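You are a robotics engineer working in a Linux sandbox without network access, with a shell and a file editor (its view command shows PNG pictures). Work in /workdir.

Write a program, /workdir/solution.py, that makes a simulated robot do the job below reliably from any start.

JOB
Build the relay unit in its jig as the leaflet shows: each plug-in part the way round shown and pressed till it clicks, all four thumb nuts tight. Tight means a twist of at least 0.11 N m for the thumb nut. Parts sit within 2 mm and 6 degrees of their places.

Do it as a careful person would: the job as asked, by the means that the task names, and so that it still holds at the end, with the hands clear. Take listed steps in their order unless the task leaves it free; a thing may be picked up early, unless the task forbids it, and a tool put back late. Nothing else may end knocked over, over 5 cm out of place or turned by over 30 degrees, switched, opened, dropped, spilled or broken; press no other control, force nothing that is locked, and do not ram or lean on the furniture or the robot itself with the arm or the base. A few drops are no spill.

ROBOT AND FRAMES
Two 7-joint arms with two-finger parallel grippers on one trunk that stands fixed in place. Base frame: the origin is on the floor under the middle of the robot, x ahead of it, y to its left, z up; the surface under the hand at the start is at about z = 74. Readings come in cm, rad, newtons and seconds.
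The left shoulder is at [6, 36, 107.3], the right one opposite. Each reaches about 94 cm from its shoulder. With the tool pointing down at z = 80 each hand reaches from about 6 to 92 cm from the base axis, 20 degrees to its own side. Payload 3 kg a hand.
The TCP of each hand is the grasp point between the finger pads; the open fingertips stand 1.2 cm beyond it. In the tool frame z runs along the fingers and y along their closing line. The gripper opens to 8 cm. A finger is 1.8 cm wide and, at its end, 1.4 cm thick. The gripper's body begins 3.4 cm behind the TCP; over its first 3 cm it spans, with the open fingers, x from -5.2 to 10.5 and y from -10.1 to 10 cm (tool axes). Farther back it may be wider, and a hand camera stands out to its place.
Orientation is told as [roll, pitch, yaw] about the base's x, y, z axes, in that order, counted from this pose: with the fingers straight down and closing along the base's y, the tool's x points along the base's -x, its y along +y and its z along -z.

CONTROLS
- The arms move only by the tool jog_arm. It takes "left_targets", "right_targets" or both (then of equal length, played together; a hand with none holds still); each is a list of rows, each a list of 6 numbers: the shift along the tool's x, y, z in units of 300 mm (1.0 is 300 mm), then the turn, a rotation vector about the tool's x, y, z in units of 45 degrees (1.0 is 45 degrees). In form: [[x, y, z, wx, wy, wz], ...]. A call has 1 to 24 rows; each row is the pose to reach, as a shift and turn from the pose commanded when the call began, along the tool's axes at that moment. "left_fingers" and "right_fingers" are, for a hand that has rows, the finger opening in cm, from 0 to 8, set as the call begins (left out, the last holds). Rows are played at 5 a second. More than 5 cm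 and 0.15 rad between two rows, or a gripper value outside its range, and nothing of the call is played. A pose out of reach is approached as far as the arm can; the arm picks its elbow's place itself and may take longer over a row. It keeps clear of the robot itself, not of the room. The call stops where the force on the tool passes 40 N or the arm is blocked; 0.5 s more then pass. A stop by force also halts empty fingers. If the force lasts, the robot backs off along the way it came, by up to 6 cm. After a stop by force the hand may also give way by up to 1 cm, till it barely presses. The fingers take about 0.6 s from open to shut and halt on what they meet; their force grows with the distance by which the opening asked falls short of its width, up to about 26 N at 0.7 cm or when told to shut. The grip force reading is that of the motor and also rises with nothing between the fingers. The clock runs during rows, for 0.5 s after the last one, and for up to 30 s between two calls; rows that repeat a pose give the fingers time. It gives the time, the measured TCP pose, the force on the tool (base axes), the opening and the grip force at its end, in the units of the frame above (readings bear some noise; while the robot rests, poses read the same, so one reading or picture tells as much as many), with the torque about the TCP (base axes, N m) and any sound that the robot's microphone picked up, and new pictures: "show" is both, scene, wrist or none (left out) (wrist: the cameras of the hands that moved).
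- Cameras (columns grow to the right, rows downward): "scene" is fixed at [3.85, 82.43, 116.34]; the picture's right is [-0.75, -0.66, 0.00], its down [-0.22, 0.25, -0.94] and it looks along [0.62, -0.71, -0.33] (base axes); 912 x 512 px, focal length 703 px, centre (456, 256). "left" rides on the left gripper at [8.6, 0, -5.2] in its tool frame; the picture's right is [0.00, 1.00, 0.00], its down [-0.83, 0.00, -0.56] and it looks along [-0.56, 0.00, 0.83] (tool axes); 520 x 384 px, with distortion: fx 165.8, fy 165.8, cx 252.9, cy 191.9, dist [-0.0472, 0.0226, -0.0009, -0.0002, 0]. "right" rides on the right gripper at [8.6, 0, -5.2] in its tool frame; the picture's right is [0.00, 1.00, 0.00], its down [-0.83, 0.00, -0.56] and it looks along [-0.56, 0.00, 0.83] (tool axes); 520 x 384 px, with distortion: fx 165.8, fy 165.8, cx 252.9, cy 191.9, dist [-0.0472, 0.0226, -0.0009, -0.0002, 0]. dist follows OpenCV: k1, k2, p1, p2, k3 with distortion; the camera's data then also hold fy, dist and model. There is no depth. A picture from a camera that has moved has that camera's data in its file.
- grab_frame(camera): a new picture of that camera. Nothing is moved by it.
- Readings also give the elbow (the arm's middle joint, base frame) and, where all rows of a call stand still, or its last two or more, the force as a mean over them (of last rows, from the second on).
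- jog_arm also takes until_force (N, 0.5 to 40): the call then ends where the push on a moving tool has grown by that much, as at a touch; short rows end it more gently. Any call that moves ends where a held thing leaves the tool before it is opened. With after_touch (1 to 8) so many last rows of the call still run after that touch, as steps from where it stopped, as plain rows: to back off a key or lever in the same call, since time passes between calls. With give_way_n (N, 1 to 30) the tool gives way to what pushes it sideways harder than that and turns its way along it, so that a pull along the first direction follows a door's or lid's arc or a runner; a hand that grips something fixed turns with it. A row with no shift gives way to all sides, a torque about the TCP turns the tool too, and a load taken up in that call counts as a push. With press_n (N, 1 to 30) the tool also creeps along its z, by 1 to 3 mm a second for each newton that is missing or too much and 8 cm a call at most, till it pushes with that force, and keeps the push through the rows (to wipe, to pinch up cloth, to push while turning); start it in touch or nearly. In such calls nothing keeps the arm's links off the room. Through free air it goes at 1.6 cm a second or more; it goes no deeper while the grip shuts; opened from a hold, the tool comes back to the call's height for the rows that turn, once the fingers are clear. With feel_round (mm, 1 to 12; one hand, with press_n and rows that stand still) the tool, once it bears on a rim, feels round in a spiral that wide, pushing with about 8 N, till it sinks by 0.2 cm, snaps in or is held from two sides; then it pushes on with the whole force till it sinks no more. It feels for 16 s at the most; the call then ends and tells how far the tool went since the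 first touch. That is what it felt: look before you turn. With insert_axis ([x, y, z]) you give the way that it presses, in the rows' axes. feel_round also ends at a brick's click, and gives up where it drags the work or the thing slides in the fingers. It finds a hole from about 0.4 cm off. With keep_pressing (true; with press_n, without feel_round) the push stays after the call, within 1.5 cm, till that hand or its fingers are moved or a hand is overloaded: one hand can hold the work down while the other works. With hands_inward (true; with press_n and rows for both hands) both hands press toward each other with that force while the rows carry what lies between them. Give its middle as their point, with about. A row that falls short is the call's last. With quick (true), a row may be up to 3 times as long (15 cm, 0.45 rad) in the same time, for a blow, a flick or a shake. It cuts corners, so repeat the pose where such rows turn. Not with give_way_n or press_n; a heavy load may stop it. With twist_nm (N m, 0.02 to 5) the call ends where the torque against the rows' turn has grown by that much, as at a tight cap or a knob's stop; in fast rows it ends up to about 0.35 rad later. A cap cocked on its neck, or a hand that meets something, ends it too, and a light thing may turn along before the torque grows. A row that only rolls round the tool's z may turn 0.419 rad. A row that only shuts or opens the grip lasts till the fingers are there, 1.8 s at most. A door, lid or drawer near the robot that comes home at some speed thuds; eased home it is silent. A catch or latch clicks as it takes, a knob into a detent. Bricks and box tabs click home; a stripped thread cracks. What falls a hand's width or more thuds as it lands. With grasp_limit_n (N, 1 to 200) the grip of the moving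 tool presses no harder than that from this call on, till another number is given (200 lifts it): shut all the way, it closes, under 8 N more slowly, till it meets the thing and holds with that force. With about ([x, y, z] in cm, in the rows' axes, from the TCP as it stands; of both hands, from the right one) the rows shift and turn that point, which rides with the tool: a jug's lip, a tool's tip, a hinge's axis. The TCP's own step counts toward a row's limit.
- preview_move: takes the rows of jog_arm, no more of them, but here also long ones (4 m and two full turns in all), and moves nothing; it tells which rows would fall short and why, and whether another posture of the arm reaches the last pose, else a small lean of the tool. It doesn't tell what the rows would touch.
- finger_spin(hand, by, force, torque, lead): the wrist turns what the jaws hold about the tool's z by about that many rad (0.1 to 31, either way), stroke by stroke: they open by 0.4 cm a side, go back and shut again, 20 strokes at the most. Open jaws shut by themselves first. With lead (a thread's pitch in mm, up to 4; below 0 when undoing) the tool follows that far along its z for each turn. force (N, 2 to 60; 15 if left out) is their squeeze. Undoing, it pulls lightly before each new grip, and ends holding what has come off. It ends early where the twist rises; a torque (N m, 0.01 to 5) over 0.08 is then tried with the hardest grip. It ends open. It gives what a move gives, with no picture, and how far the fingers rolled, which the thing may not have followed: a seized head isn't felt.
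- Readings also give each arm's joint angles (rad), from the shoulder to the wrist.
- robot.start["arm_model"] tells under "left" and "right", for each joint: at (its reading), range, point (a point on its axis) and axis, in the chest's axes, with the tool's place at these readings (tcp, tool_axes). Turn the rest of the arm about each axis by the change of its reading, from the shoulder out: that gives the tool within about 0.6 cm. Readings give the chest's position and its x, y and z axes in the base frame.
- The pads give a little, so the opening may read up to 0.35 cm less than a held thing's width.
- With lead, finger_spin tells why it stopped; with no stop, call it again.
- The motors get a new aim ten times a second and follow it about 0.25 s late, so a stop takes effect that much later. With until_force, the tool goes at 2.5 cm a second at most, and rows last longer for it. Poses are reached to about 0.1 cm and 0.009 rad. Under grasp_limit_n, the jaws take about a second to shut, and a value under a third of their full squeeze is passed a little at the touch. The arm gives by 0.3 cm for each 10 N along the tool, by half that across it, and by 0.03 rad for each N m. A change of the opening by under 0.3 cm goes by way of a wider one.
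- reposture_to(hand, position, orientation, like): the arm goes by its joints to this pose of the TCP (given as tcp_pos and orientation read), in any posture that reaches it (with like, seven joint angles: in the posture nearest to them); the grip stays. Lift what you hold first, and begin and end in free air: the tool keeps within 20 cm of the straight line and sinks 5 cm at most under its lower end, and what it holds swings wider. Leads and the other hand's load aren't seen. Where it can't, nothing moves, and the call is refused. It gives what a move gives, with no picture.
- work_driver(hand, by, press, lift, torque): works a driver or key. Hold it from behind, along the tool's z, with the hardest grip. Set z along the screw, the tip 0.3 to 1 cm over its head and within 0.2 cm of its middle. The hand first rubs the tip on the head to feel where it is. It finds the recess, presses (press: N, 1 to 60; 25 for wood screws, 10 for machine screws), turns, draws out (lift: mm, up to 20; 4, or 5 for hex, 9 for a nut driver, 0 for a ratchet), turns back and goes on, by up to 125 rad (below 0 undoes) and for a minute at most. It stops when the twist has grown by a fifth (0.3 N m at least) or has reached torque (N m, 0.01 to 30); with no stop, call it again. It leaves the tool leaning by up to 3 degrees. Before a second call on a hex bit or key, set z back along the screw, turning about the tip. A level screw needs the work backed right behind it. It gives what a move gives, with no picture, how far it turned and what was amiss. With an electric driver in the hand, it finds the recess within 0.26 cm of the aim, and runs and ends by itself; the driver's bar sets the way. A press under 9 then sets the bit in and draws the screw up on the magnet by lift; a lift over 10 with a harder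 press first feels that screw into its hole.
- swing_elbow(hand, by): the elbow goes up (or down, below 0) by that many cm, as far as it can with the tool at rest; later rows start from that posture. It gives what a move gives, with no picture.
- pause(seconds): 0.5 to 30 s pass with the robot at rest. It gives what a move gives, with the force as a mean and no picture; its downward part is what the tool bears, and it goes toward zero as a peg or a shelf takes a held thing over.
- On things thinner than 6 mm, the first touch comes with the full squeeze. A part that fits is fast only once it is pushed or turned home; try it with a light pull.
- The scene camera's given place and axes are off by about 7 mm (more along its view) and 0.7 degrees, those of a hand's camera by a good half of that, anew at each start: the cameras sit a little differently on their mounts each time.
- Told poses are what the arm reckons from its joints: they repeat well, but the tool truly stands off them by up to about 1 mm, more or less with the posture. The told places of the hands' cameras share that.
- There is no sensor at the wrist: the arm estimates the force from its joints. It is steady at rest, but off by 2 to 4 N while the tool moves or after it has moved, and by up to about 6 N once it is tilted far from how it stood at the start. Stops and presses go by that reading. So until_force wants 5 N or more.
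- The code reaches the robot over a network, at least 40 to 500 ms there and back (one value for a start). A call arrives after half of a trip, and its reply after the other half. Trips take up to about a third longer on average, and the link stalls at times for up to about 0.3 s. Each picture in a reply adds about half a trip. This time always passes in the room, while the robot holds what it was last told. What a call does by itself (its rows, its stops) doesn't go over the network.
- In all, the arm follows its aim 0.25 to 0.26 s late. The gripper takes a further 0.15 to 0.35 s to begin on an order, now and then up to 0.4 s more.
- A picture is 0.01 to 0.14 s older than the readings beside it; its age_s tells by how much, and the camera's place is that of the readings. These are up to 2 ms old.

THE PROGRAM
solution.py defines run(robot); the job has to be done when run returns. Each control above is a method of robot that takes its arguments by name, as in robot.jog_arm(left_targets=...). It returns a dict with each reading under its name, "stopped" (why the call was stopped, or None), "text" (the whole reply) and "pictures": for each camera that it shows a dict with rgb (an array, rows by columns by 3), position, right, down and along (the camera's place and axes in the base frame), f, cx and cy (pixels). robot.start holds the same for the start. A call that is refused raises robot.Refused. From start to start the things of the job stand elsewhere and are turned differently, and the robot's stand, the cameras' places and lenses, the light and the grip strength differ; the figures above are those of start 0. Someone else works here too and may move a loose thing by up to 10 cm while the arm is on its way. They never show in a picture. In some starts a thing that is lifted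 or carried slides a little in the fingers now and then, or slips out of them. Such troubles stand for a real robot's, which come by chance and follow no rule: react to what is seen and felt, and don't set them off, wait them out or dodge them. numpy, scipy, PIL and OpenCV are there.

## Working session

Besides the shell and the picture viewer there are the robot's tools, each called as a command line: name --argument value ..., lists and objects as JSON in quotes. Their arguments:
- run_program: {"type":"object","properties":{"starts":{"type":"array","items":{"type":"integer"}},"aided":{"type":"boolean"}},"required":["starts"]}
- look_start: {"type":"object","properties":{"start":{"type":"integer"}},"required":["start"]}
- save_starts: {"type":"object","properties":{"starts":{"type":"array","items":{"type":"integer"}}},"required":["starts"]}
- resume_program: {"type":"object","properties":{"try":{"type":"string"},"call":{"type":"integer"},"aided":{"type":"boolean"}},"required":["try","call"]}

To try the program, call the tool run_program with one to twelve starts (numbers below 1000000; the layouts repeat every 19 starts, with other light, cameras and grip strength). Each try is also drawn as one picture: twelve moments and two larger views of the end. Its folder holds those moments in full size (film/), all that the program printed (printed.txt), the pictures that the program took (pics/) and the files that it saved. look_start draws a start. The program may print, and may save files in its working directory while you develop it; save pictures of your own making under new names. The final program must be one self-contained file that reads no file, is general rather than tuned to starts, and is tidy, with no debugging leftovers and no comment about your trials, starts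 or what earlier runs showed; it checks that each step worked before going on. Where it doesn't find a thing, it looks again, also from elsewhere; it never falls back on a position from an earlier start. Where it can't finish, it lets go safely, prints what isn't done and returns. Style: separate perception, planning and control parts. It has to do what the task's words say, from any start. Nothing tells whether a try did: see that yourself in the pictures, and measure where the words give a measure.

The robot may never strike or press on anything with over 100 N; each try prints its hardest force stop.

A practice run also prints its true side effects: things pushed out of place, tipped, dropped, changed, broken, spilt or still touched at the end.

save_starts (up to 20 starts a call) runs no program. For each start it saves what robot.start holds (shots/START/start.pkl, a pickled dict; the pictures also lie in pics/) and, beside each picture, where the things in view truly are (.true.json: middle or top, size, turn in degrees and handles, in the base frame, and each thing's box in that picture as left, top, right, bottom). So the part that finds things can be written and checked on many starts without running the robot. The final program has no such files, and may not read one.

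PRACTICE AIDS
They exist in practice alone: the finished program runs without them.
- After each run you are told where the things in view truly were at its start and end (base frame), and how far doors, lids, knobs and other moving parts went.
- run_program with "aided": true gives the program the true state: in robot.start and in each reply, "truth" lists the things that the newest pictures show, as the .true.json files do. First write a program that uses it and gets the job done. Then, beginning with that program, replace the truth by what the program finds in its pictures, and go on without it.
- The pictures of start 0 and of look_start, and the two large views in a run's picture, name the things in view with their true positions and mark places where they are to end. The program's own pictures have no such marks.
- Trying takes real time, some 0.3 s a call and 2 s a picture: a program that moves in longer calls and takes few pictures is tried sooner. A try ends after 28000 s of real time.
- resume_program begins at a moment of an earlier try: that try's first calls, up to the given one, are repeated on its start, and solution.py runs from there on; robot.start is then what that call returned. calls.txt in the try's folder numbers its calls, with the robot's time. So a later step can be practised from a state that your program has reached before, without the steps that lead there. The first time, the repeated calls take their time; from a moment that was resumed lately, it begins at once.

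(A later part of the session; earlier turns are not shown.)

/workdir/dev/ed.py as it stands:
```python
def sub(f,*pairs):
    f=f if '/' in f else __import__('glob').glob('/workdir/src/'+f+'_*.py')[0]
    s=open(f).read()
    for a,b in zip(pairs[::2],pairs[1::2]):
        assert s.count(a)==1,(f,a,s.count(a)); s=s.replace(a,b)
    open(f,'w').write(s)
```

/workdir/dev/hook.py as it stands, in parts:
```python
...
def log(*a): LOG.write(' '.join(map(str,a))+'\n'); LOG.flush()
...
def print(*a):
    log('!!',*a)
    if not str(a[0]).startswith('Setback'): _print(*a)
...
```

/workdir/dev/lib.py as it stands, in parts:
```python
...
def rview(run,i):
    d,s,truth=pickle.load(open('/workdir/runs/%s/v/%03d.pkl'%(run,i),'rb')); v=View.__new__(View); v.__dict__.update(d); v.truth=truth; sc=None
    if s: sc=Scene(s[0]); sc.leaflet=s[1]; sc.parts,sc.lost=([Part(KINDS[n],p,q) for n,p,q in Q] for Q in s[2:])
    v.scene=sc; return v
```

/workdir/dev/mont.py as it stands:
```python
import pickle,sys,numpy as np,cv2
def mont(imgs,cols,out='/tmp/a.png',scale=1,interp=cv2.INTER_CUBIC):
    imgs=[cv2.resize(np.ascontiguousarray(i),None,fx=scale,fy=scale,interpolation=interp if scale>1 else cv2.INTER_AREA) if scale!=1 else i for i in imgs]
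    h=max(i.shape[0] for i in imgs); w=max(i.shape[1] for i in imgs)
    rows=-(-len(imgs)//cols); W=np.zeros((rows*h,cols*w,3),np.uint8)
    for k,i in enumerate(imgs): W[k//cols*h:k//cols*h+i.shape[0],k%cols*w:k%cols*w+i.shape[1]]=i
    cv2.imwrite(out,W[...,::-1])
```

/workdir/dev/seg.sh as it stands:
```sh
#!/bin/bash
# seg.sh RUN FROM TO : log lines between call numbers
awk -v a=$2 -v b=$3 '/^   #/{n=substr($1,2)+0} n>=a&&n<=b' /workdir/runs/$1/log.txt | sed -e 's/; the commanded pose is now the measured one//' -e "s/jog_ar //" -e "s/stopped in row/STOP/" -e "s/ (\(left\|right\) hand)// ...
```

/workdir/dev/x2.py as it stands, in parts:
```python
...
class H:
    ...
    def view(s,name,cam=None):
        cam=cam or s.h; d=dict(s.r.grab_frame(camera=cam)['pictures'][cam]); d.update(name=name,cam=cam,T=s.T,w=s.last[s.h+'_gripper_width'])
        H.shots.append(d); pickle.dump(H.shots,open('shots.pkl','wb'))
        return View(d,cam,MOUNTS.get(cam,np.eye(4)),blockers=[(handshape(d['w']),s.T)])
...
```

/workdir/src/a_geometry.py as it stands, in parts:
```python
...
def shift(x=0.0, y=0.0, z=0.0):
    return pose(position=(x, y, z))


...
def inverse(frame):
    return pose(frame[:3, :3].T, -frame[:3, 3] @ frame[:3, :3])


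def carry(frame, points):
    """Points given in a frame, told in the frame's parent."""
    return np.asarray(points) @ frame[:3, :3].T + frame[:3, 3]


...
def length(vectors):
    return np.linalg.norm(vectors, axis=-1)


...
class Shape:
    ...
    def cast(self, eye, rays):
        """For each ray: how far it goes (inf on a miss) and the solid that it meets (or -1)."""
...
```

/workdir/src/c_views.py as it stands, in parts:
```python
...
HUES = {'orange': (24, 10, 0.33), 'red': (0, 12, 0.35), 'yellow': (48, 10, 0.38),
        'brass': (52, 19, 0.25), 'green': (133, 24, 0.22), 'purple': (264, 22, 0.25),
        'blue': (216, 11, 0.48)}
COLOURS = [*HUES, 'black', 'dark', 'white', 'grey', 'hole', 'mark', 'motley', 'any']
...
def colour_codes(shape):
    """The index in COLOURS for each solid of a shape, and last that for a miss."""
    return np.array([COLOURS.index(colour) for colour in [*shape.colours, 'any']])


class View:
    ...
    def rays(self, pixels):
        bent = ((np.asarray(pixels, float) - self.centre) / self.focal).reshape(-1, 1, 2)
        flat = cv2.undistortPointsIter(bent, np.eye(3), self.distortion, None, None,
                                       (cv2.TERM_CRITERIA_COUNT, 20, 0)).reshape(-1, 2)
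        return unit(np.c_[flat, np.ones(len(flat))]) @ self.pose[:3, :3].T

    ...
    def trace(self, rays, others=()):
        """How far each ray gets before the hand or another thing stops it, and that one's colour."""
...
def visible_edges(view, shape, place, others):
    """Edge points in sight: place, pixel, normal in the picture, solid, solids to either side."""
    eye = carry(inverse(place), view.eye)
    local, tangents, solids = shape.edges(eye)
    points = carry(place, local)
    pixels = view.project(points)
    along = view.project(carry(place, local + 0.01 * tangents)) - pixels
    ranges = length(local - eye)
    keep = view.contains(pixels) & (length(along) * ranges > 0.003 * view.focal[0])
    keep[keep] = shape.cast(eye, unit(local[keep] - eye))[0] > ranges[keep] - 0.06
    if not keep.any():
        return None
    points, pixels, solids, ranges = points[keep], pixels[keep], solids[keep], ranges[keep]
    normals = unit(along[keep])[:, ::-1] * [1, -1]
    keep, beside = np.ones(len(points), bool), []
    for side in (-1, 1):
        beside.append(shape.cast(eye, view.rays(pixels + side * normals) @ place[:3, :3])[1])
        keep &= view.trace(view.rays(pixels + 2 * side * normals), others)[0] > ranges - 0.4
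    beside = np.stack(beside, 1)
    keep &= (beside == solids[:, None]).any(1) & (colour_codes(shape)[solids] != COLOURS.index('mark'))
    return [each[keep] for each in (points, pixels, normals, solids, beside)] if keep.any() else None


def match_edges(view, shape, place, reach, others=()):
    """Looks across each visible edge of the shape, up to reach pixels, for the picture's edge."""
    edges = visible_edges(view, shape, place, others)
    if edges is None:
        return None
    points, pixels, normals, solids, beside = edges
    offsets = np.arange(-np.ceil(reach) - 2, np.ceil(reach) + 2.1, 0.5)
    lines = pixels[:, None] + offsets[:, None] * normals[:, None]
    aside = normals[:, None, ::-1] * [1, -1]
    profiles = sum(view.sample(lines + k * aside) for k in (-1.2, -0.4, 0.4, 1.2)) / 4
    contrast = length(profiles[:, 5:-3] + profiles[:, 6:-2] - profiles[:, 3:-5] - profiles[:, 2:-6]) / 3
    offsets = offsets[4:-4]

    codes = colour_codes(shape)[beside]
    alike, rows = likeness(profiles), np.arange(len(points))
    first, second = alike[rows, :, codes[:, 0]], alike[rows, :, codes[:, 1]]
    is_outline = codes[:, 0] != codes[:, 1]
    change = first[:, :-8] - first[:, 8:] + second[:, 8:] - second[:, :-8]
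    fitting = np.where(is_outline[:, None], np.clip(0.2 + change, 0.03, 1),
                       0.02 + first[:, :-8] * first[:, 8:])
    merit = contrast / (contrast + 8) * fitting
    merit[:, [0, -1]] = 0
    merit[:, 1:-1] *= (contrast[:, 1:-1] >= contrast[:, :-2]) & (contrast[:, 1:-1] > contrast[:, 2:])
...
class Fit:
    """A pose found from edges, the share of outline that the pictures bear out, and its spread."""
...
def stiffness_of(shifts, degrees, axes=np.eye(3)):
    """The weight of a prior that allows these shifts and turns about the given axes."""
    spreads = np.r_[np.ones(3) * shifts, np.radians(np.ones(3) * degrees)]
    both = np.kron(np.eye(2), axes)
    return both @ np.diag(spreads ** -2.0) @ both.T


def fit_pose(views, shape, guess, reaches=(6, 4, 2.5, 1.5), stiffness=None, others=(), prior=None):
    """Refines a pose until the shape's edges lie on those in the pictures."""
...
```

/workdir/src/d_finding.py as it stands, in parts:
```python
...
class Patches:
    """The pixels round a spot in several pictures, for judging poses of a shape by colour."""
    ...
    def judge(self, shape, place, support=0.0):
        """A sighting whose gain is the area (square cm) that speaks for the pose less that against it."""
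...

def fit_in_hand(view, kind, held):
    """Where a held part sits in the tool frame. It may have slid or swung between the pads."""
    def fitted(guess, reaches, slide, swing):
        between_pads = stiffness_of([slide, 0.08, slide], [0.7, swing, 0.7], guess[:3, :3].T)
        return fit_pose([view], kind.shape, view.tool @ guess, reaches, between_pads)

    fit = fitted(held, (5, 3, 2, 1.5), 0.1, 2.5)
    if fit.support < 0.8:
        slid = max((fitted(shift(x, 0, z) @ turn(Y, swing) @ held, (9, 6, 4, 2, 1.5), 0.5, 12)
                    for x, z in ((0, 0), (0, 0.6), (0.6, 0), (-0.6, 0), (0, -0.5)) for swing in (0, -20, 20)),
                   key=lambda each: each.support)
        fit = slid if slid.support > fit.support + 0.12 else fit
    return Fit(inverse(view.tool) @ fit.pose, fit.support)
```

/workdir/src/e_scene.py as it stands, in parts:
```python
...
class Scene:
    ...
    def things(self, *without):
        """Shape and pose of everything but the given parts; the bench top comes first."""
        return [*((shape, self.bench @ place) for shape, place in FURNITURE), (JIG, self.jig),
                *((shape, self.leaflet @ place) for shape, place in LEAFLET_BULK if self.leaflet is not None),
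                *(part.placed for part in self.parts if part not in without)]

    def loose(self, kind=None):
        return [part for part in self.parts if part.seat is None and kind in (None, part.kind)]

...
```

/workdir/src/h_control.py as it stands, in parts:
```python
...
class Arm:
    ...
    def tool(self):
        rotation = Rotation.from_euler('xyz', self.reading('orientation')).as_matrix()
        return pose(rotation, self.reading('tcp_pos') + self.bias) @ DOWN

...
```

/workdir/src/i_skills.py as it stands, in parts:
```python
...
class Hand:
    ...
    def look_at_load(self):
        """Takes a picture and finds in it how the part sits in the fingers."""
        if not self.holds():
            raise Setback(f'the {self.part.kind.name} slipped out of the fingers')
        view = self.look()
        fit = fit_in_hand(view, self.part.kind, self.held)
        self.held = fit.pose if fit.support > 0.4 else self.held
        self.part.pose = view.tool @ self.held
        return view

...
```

View /tmp/a.png

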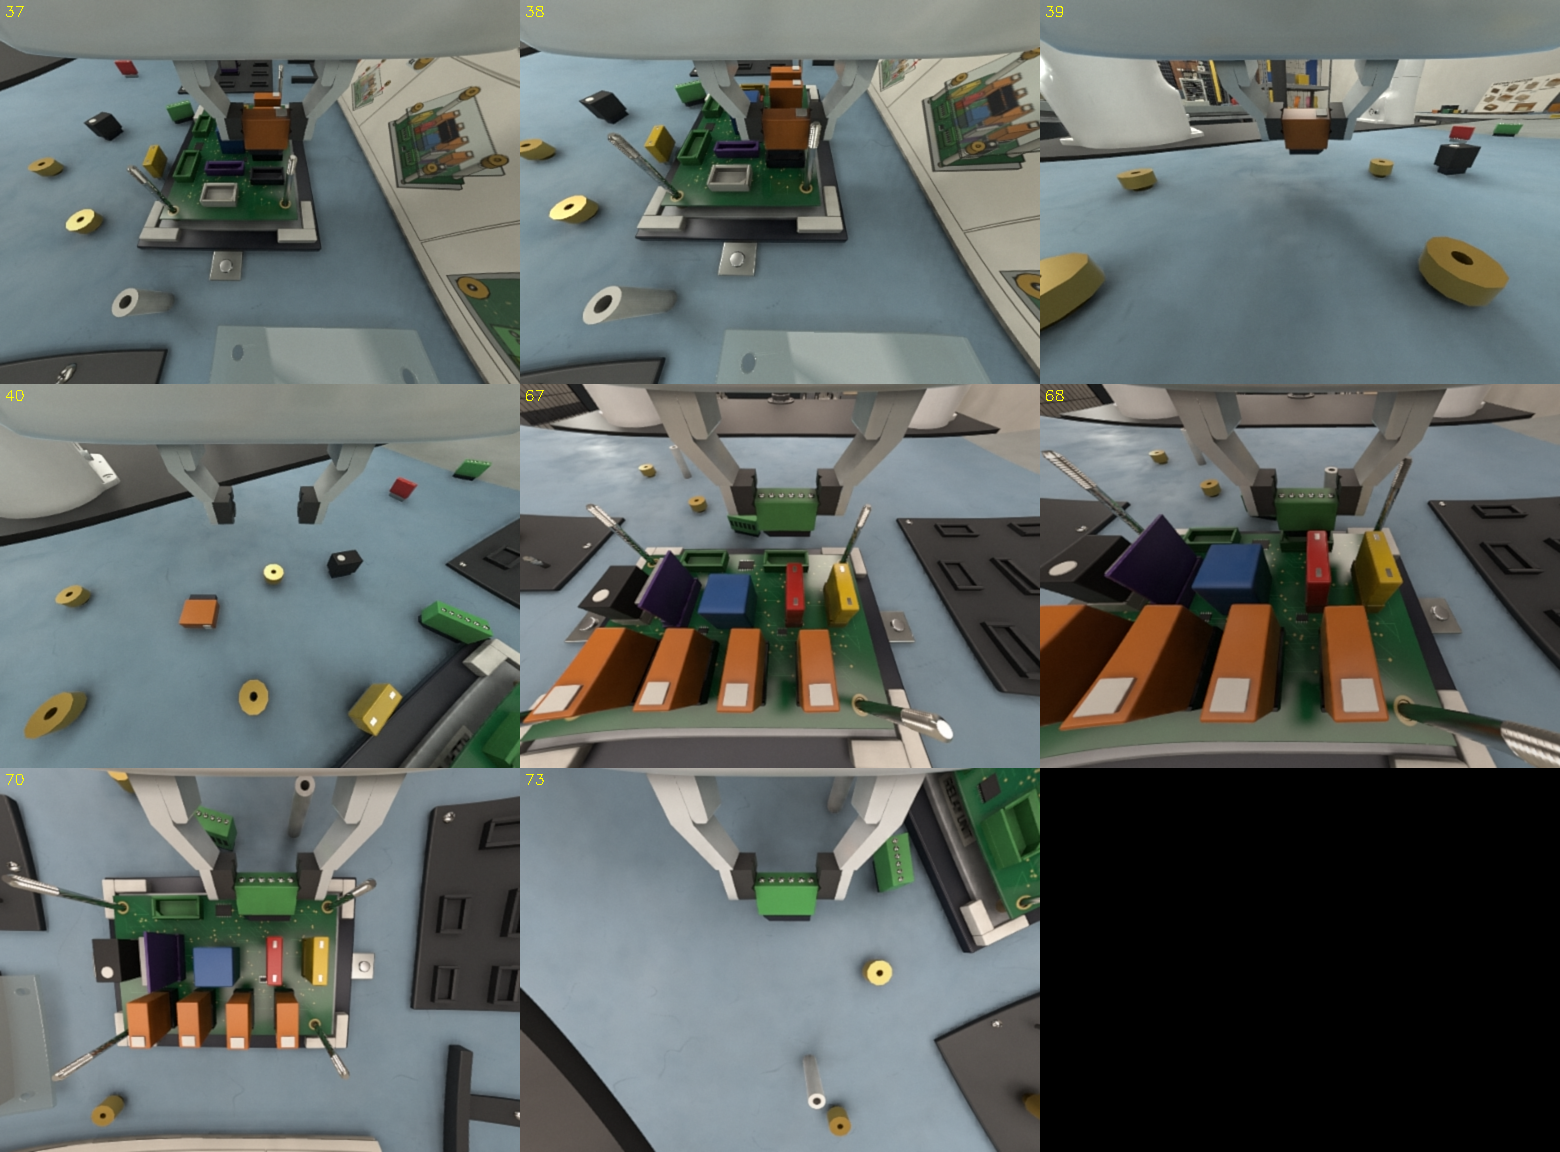

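```bash
cd /workdir && dev/seg.sh 013_start2 83 86; n=$(grep -B1 'out of reach\.' runs/013_start17/log.txt | head -1 | awk '{print substr($1,2)}'); dev/seg.sh 013_start17 $((n-4)) $((n+7)) 260; grep -h -E 'home|SEATED' runs/013_start14/log.txt | paste - - | sed -e 's/array//;s/, / /g;s/  */ /g' | cut -c1-150; grep -c feel_round runs/013_start14/log.txt;  grep -h snap runs/013_start14/log.txt | cut -c1-120
```

```text
 #83 t209 r 1 {right_fingers: 0.0} [42.62 0.44 76.72] F [-0.8 1.3 0.4] Mz -0.03 w 2.84 25.6 
 #84 t211 r 5 [42.6 0.45 80.21] F [-1.1 0.8 -2.6] Mz -0.01 w 0.0 19.6 
 #85 t212 r 22 [42.59 0.44 80.19] F [-1.1 0.9 -0.4] Mz 0.07 w 0.0 19.5 STOP 1: the held thing left the tool 
!! Setback: the right hand fell short: STOP 1: the held thing left the tool.
 #86 t213 r 1 {right_fingers: 0.0} [42.6 0.45 80.2] F [-0.7 0.5 -0.5] Mz 0.06 w 0.0 19.6 
== relay after call 86 t 213 real 166
 #302 t686 l 2 {left_fingers: 4.53} [42.6 1.32 77.09] F [1.5 -0.4 0.6] Mz -0.34 w 4.52 0.0 
 #303 t688 l 6 {until_force: 8} [42.17 0.59 75.78] F [1.6 -0.7 0.1] Mz -0.29 w 4.52 0.1 
 #304 t690 l 1 {left_fingers: 0.0} [42.2 0.63 75.8] F [1.6 0.1 -0.6] Mz -0.24 w 3.09 43.7 
 #305 t691 l 5 [42.22 0.67 79.28] F [1.7 0.8 -1.0] Mz -0.26 w 3.09 44.5 
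 #306 t694 l 19 [39.54 1.0 81.56] F [1.1 0.4 1.3] Mz 0.05 w 3.09 44.4 left hand out of reach approached as far as the arm can: row 11 (row 11: joint 1 at its end (1 is at the shoulder); short by 0.3 cm and 0.087 rad)
!! Setback: the left hand fell short: out of reach.
 #307 t695 l 1 {left_fingers: 0.0} [39.51 0.97 81.56] F [1.5 0.9 1.2] Mz 0.04 w 3.09 43.3 
 #308 t697 l 5 [39.49 0.99 85.05] F [0.4 0.2 1.8] Mz -0.03 w 3.09 44.0 
 #309 t702 l 18 [41.22 4.07 78.3] F [2.6 -0.7 -0.9] Mz -0.39 w 3.09 44.4 
 inhand v88 s1.00 [-0.03 -0.01 0.01 0.05 2.72 -0.07] origin moved [ 0.07 -0.01 0.07]
 #311 t703 l 3 [41.27 4.14 76.42] F [2.9 -1.5 -1.5] Mz -0.46 w 3.09 44.1 
 #312 t705 l 6 {until_force: 5} [41.32 4.15 75.77] F [0.9 -1.1 0.4] Mz -0.39 w 3.09 44.0 
 #313 t707 l 1 {left_fingers: 3.54} [41.34 4.15 75.69] F [1.5 -0.2 -1.1] Mz -0.38 w 3.48 0.0 
 home True at [ 0.03 0.04 -0.07 0.2 -0.12 -0.1 ]	 SEATED? main board v19 ('s0.81' ([ 0.08 -0.09 -0.06 0.27 0.08 -0.08]))
 home True at [-0.03 0.05 0.02 -0.33 0.12 -0.24]	 SEATED? relay v24 ('s0.86' ([ 0.04 0.01 0.05 0.59 -0.2 -0.21]))
 home True at [ 0.09 0.08 -0. 0.2 -0.1 -0.08]	 SEATED? relay v31 ('s0.89' ([ 0.09 -0.19 -0.02 0.28 0.34 0.33]))
 home True at [ 0.27 -0.01 -0.2 0.31 -1.4 -0.22]	 SEATED? relay v36 ('s0.92' ([ 0.04 -0.14 -0.09 0.76 -0.49 -0.61]))
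 home True at [ 0.02 -0.07 0.01 0.37 -0.09 0.15]	 SEATED? relay v41 ('s0.89' ([ 0.05 -0.15 -0.06 1.56 0.32 -0.13]))
 home True at [-0.05 0.07 0.07 0.06 -0.97 -0.21]	 SEATED? yellow fuse v46 ('s0.82' ([-0.01 -0.08 0.01 -0.16 -0.89 -0.31]))
 home True at [ 0.02 0.01 -0.04 -0.62 -0.04 -0.14]	 SEATED? red fuse v51 ('s0.76' ([ 0.03 -0.13 0.04 1.15 -0.84 -0.35]))
 home True at [ 0.02 0.01 -0.02 -0.68 -0.15 -0.22]	 SEATED? power converter v56 ('s0.79' ([-0.01 -0.02 -0.06 0.73 0.03 -0.51]))
 home True at [ 0.03 -0.04 0.1 -0.27 -0.28 -0.15]	 SEATED? logic card v61 ('s0.94' ([ 0.16 0.04 -0.02 0.51 -0.23 0.47]))
 home True at [-0. 0.01 -0.01 -0.31 -0.04 -0.05]	 SEATED? terminal plug v66 ('s0.79' ([ 0.07 0.02 -0.04 -0.29 0.31 0.42]))
 home True at [-0.08 -0.07 -0. -0.37 0.18 -0.09]	 SEATED? terminal plug v71 ('s0.68' ([-0.01 0.03 -0.11 -0.37 -0.65 -0.39]))
 home True at [ 0. -0.03 0.05 -0. 0.32 -0.05]	 SEATED? spacer v76 ('s0.75' ([-0.02 0.02 -0.03 0.12 -0.27 -0. ]))
 home True at [-0.05 -0.05 0.02 -0.12 0.42 0.02]	 SEATED? spacer v81 ('s0.87' ([-0.02 0.03 0.04 0.08 -0.78 0. ]))
 home True at [ 0.06 -0. -0.03 -0.27 -0.37 -0.14]	 SEATED? spacer v86 ('s0.90' ([ 0.02 0.04 0.02 0.27 -0.39 -0. ]))
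 home True at [ 0.04 -0.01 0. 0.23 -0.08 -0.09]	 SEATED? spacer v94 ('s0.90' ([-0.03 -0.02 0.06 -0.43 -0.79 0. ]))
 home True at [-0.01 -0.02 -0.04 -0.09 0.02 -0.23]	 SEATED? guard cover v99 ('s0.79' ([-0.01 0.01 -0.05 -0.27 0.12 -0.14]))
5
   #70 t192 jog_ar l 8 {'until_force': 6} [63.26, -2.55, 79.24] F [-0.5, -0.9, 2.3] Mz 0.11 w 1.22 30.9 stopped in row 7
   #92 t232 jog_ar l 8 {'until_force': 6} [63.02, 3.42, 79.17] F [-1.9, -0.8, 0.3] Mz 0.02 w 1.22 31.0 stopped in row 8 
   #111 t272 jog_ar l 3 {'press_n': 18, 'feel_round': 4} [63.3, -5.6, 79.12] F [-1.5, 1.3, 3.7] Mz 0.14 w 2.82 31.3 stop
   #129 t303 jog_ar l 8 {'until_force': 6} [63.33, 0.49, 79.23] F [-1.4, -0.7, 0.4] Mz 0.16 w 1.22 31.0 stopped in row 8
   #147 t335 jog_ar l 3 {'press_n': 18, 'feel_round': 4} [59.5, 5.32, 78.92] F [0.5, -0.9, 2.8] Mz 0.14 w 2.82 31.3 stop
   #166 t369 jog_ar l 3 {'press_n': 18, 'feel_round': 4} [59.53, 2.63, 78.98] F [-0.2, -1.3, 0.0] Mz 0.05 w 0.82 30.5 st
   #185 t406 jog_ar l 3 {'press_n': 18, 'feel_round': 4} [59.51, -7.51, 78.73] F [-1.3, 0.2, 3.0] Mz 0.11 w 1.53 30.8 st
   #202 t436 jog_ar l 10 {'until_force': 6} [59.46, -4.6, 79.31] F [-0.1, -0.6, 2.9] Mz 0.12 w 0.65 30.9 stopped in row 
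   #219 t468 jog_ar l 8 {'until_force': 6} [55.9, -4.3, 79.49] F [-1.3, -1.0, 1.5] Mz 0.12 w 3.13 30.9 stopped in row 8 
   #238 t504 jog_ar l 3 {'press_n': 18, 'feel_round': 4} [55.88, 2.21, 79.32] F [-0.3, 0.6, 2.7] Mz 0.13 w 3.13 30.9 sto
```

```bash
cd /workdir && python3 - <<'E'
import sys; sys.path.insert(0,'dev')
from ed import sub
sub('c','''    """Edge points in sight: place, pixel, normal in the picture, solid, solids to either side."""''','''    """Edge points in sight: place, pixel, normal in the picture, solid, colours to either side."""''',
'''    keep, beside = np.ones(len(points), bool), []
    for side in (-1, 1):
        beside.append(shape.cast(eye, view.rays(pixels + side * normals) @ place[:3, :3])[1])
        keep &= view.trace(view.rays(pixels + 2 * side * normals), others)[0] > ranges - 0.4
    beside = np.stack(beside, 1)
    keep &= (beside == solids[:, None]).any(1) & (colour_codes(shape)[solids] != COLOURS.index('mark'))
    return [each[keep] for each in (points, pixels, normals, solids, beside)] if keep.any() else None
''','''    own, codes = colour_codes(shape)[solids], []
    keep, is_bordered = own != COLOURS.index('mark'), False
    for side in (-1, 1):
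        beside = shape.cast(eye, view.rays(pixels + side * normals) @ place[:3, :3])[1]
        free, behind = view.trace(view.rays(pixels + 2 * side * normals), others)
        codes.append(np.where((beside < 0) & (behind == own) & (own < len(HUES)), own, colour_codes(shape)[beside]))
        keep, is_bordered = keep & (free > ranges - 0.4), is_bordered | (beside == solids)
    keep &= is_bordered
    return [each[keep] for each in (points, pixels, normals, solids, np.stack(codes, 1))] if keep.any() else None
''','points, pixels, normals, solids, beside = edges','points, pixels, normals, solids, codes = edges','''    codes = colour_codes(shape)[beside]
    alike, rows''','''    alike, rows''')
s=open('src/d_finding.py').read()
s=s[:s.index('def fit_in_hand')]+'''def fit_in_hand(view, kind, held, others):
    """Where a held part sits in the tool frame. It may have slid down between the pads."""
    place = view.tool @ held
    patches = Patches([view], carry(place, kind.shape.middle) - 0.6 * Z, kind.shape.radius + 1, others)

    def fitted(slide, play, swing):
        between_pads = stiffness_of([play, 0.08, 2 * play], [0.5, swing, 0.5], held[:3, :3].T)
        fit = fit_pose([view], kind.shape, shift(z=-slide) @ place, (4, 2.5, 1.5, 1.5), between_pads, others)
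        return patches.judge(kind.shape, fit.pose, fit.support)

    def evidence(sighting):
        return sighting.support + sighting.gain / max(sighting.area, 0.5)

    firm = fitted(0, 0.04, 0.5)
    slid = max((fitted(slide, 0.07, 1.0) for slide in np.arange(-0.3, 1.3, 0.3)), key=evidence)
    best = slid if evidence(slid) > evidence(firm) + 0.1 else firm
    return Fit(inverse(view.tool) @ best.pose, best.support)
'''
open('src/d_finding.py','w').write(s)
sub('i','fit_in_hand(view, self.part.kind, self.held)','fit_in_hand(view, self.part.kind, self.held, self.scene.things(self.part))')
E
cat > dev/t_hand.py <<'E'
import sys,re; sys.path.insert(0,'/workdir/dev')
from lib import *
for run in sys.argv[1:]:
    L=open('runs/%s/log.txt'%run).read()
    for blk in L.split('== ')[1:]:
        ids=[int(i) for i in re.findall(r'inhand v(\d+)',blk)]
        if len(ids)<2: continue
        a,b=rview(run,ids[0]),rview(run,ids[1]); sc=b.scene; p=min(sc.loose(),key=lambda q:length(carry(q.pose,q.kind.handle.centre)-a.tool[:3,3])); held=inverse(a.tool)@p.pose; row=[]
        t=min(a.truth,key=lambda t:length(p.middle-t['centre']))
        for v in (a,b):
            for d in (0,.25,.5,.9):
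                f=fit_in_hand(v,p.kind,inverse(v.tool)@shift(z=d)@v.tool@held,sc.things(p)); e=(f.pose-held)[:3,3]; row.append('%3.0f%3.0f%3.0f s%2.0f'%(*(e*100),f.support*99))
        print(ids[0],'%-9s'%p.kind.name.split()[-1],(p.middle-t['centre']).round(1),'|'.join(row))
E
python3 dev/t_hand.py 013_start2 013_start14 013_start17
```

```text
17 board     [-0.  -0.  -0.1]   0 -0 -0 s83|  0 -1 -3 s82|  0 -0  1 s84|  0 -0  1 s84|  0 -0  0 s82|  0 -0 -3 s81|  0 -0 -1 s82|  0 -0  0 s82
22 relay     [-0.1 -0.1 -0.1]   0  0  1 s85|  4  1 -4 s85|  3  1 -2 s86|  1  1  1 s85|  1 -0 -0 s79|  2 -0 -0 s80|  1 -0  0 s79|  4 -0 -5 s80
32 relay     [-0.1  0.  -0.1]  -0 -0  0 s82|  3 -1 -6 s78| -2 -0  2 s82| -6  1 14 s77| -0  0 -1 s79|  3 -0 -7 s72| -1  0  0 s79| -7  0  7 s77
37 relay     [-0.1 -0.1 -0. ]  -0  0 -0 s84|  3  1 -5 s81| -1  0  1 s84| -3 -0  4 s86| -0  0  0 s61|  4  1 -6 s60| -2 -0  3 s62| -0  0  0 s61
17 board     [-0.1  0.1 -0.1]   0 -0  0 s80|  0 -0 -2 s79|  0 -0 -1 s79|  0 -0  0 s79|  0 -0  0 s77|  0 -1 -2 s77|  0 -0 -0 s77|  0 -0  1 s77
22 relay     [ 0.1 -0.   0.1]   0 -0 -1 s69|  4 -0 -6 s72|  0 -0  1 s70|  4 -0 -7 s72|  0 -0  0 s76|  3 -0 -6 s76| -1  0  2 s76|  4 -0 -7 s78
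29 relay     [-0.  -0.1 -0. ]   0 -0 -0 s94|  0 -0  0 s95| -0 -0  1 s94|  1 -0 -0 s94|  0 -0 -0 s89|  3 -1 -3 s90|  2 -0 -2 s90|  3 -0 -3 s90
34 relay     [-0.  -0.2 -0.2]  -0 -0  0 s86|  3 -0 -4 s86|  1 -0 -2 s86|  2 -0 -3 s86| -1  1  1 s76|  1  1 -1 s79| -3  1  3 s77|  2  1 -2 s78
39 relay     [-0.1  0.  -0.1]  -1 -0  1 s91| -2 -0  2 s90| -2 -0  2 s90| -1 -0  1 s90|  0 -1 -0 s90| -0 -0 -0 s93| -1 -0  0 s92|  0 -0 -1 s90
44 fuse      [-0.   0.1 -0. ]   0 -1 -0 s81|  4 -1 -7 s85|  4 -1 -4 s85|  2 -1 -1 s80| -0  0 -1 s86|  2  1 -5 s86| -1  0 -0 s87| -0  0 -1 s87
49 fuse      [-0.  -0.1 -0. ]   0 -0  0 s79|  3 -0 -4 s81|  2 -0 -3 s81|  0 -0  0 s80|  1 -1  0 s85|  4 -1 -4 s87|  4 -1 -3 s85|  1 -1 -0 s85
54 converter [-0.1 -0.  -0.1]  -0 -1  0 s77| -1 -1  1 s77| -2 -1  2 s76| -1 -1  1 s77| -0 -0 -0 s76| -1 -0  0 s76| -1 -1  1 s75| -0 -0  0 s76
59 card      [-0.1 -0.   0.1]   0 -0 -0 s82| -0 -0-24 s74| -1 -0  2 s81|  0 -0 -0 s82| -0 -1 -1 s85| -0 -1 -0 s85| -1 -1  1 s85|  0 -1 -1 s84
64 plug      [ 0.1 -0.   0. ]  -0 -1  0 s93|  3 -1 -5 s90|  1 -1 -1 s93| -3 -0  4 s93|  0 -0  0 s92|  0 -0  1 s92| -0 -0  1 s92|  0 -0  0 s91
69 plug      [-0.  -0.1  0.1]   0 -1 -0 s94|  3 -1 -5 s92|  3 -1 -3 s94|  1 -1 -1 s94|  0 -0 -0 s89|  2 -0 -5 s86|  2 -0 -3 s88|  2 -0 -4 s88
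74 spacer    [-0.1  0.   0.1]   0 -0 -0 s99| -0 -0  0 s99|  2 -0 -3 s99|  0 -0 -1 s99| -0 -0 -0 s96| -1 -0  0 s96|  2 -0 -4 s97| -0 -0 -1 s96
79 spacer    [-0.  -0.   0.1]   0 -0 -0 s99|  1 -0 -0 s99|  0 -0  1 s99|  1 -0 -1 s99|  0 -0 -0 s98|  0 -0  0 s98| -0 -0  1 s98|  1 -0 -1 s98
84 spacer    [-0.1  0.1  0. ]   0  1  0 s93| -0  1  1 s93|  3  1 -4 s94|  1  1 -0 s91|  0  1 -0 s89|  1  1 -0 s90|  0  1  0 s90|  1  1 -1 s90
92 spacer    [-0.1  0.  -0. ]   0  0 -0 s83|  1  0 -0 s83|  3  0 -5 s84|  1  0 -1 s83|  0  0 -1 s92|  1  0 -1 s92|  0  0 -0 s92|  1  0 -2 s92
97 cover     [ 0. -0. -0.]   6 -2-14 s58|  4 -1-13 s63|  6 -3-13 s58|  6 -2-14 s58|  6 -1-14 s58|  4 -3-12 s63|  6 -3-13 s59|  6 -1-14 s58
17 board     [-0.1  0.1 -0. ]   0 -0 -0 s82|  0 -0 -3 s81|  0 -0  0 s82|  0 -0 -0 s82|  0 -0  0 s81|  0 -0 -2 s80|  0 -0  1 s81|  0 -0  0 s81
22 relay     [-0.1 -0.   0.1]  -0 -0 -0 s93| -1 -0  1 s94| -1 -0  1 s93| -0 -0 -0 s93|  0 -0 -1 s92|  0 -0 -1 s92| -0 -0 -0 s92|  1 -0 -1 s92
27 relay     [-0.1  0.   0.1]   0  0 -0 s91| -0  0 -0 s92| -0  0  0 s92|  0  0 -0 s91| -0 -0  0 s87| -1 -0  1 s88| -2 -0  1 s89| -0 -0  0 s88
32 relay     [-0.   0.1  0. ]   0 -0 -0 s83|  4 -2 -8 s79|  3 -1 -4 s84|  0 -0 -1 s84| -0 -0 -1 s78| -1 -0 -0 s78| -1 -0  0 s78| -0 -0 -1 s78
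40 relay     [-0.1  0.  -0. ]  -0 -0  0 s90| -1 -0  1 s90| -1 -0  1 s90| -0 -0  0 s90| -0 -1  1 s90| -1 -1  2 s91| -2 -1  2 s91| -1 -1  1 s90
45 fuse      [-0.  0.  0.]   1 -0 -1 s84|  7 -1-10 s92|  5 -1 -6 s90|  8 -1-11 s92|  0  1  0 s81|  0  1  2 s83|  3  1 -4 s82|  1  1  1 s81
52 fuse      [-0.1 -0.   0.1]   1 -1 -1 s85|  5 -1 -6 s87|  5 -1 -5 s86|  3 -1 -2 s86|  1 -0  3 s92|  0 -0  5 s93| -1 -0  7 s93|  1 -0  4 s93
57 converter [0.  0.1 0.1]  -0 -1  0 s67| -1 -1  1 s67| -2 -1  1 s68| -1 -1  0 s67| -1  1  0 s66| -2  1  2 s65|  0  1 -1 s65| -2  1  1 s66
62 card      [-0. -0. -0.]  -0  1 -0 s88| -3  1 27 s89| -4  1 28 s90| -2  1 26 s90| -0 -1 -1 s89| -2 -0 26 s88|  2 -1 -5 s89|  0 -1 -1 s89
67 plug      [-0.  -0.   0.1]   0  0  0 s92|  3  0 -4 s91|  2  0 -1 s92| -2 -0  2 s92|  0  1 -0 s92|  1  1 -0 s92|  0  1 -0 s93|  1  1 -1 s90
81 plug      [ 0.   0.1 -0. ]   1  1 -0 s91|  4  1 -6 s90|  4  1 -3 s93|  2  0 -1 s90| -0  2 -1 s87|  2  2 -5 s88|  1  2 -3 s88| -0  2 -1 s87
```

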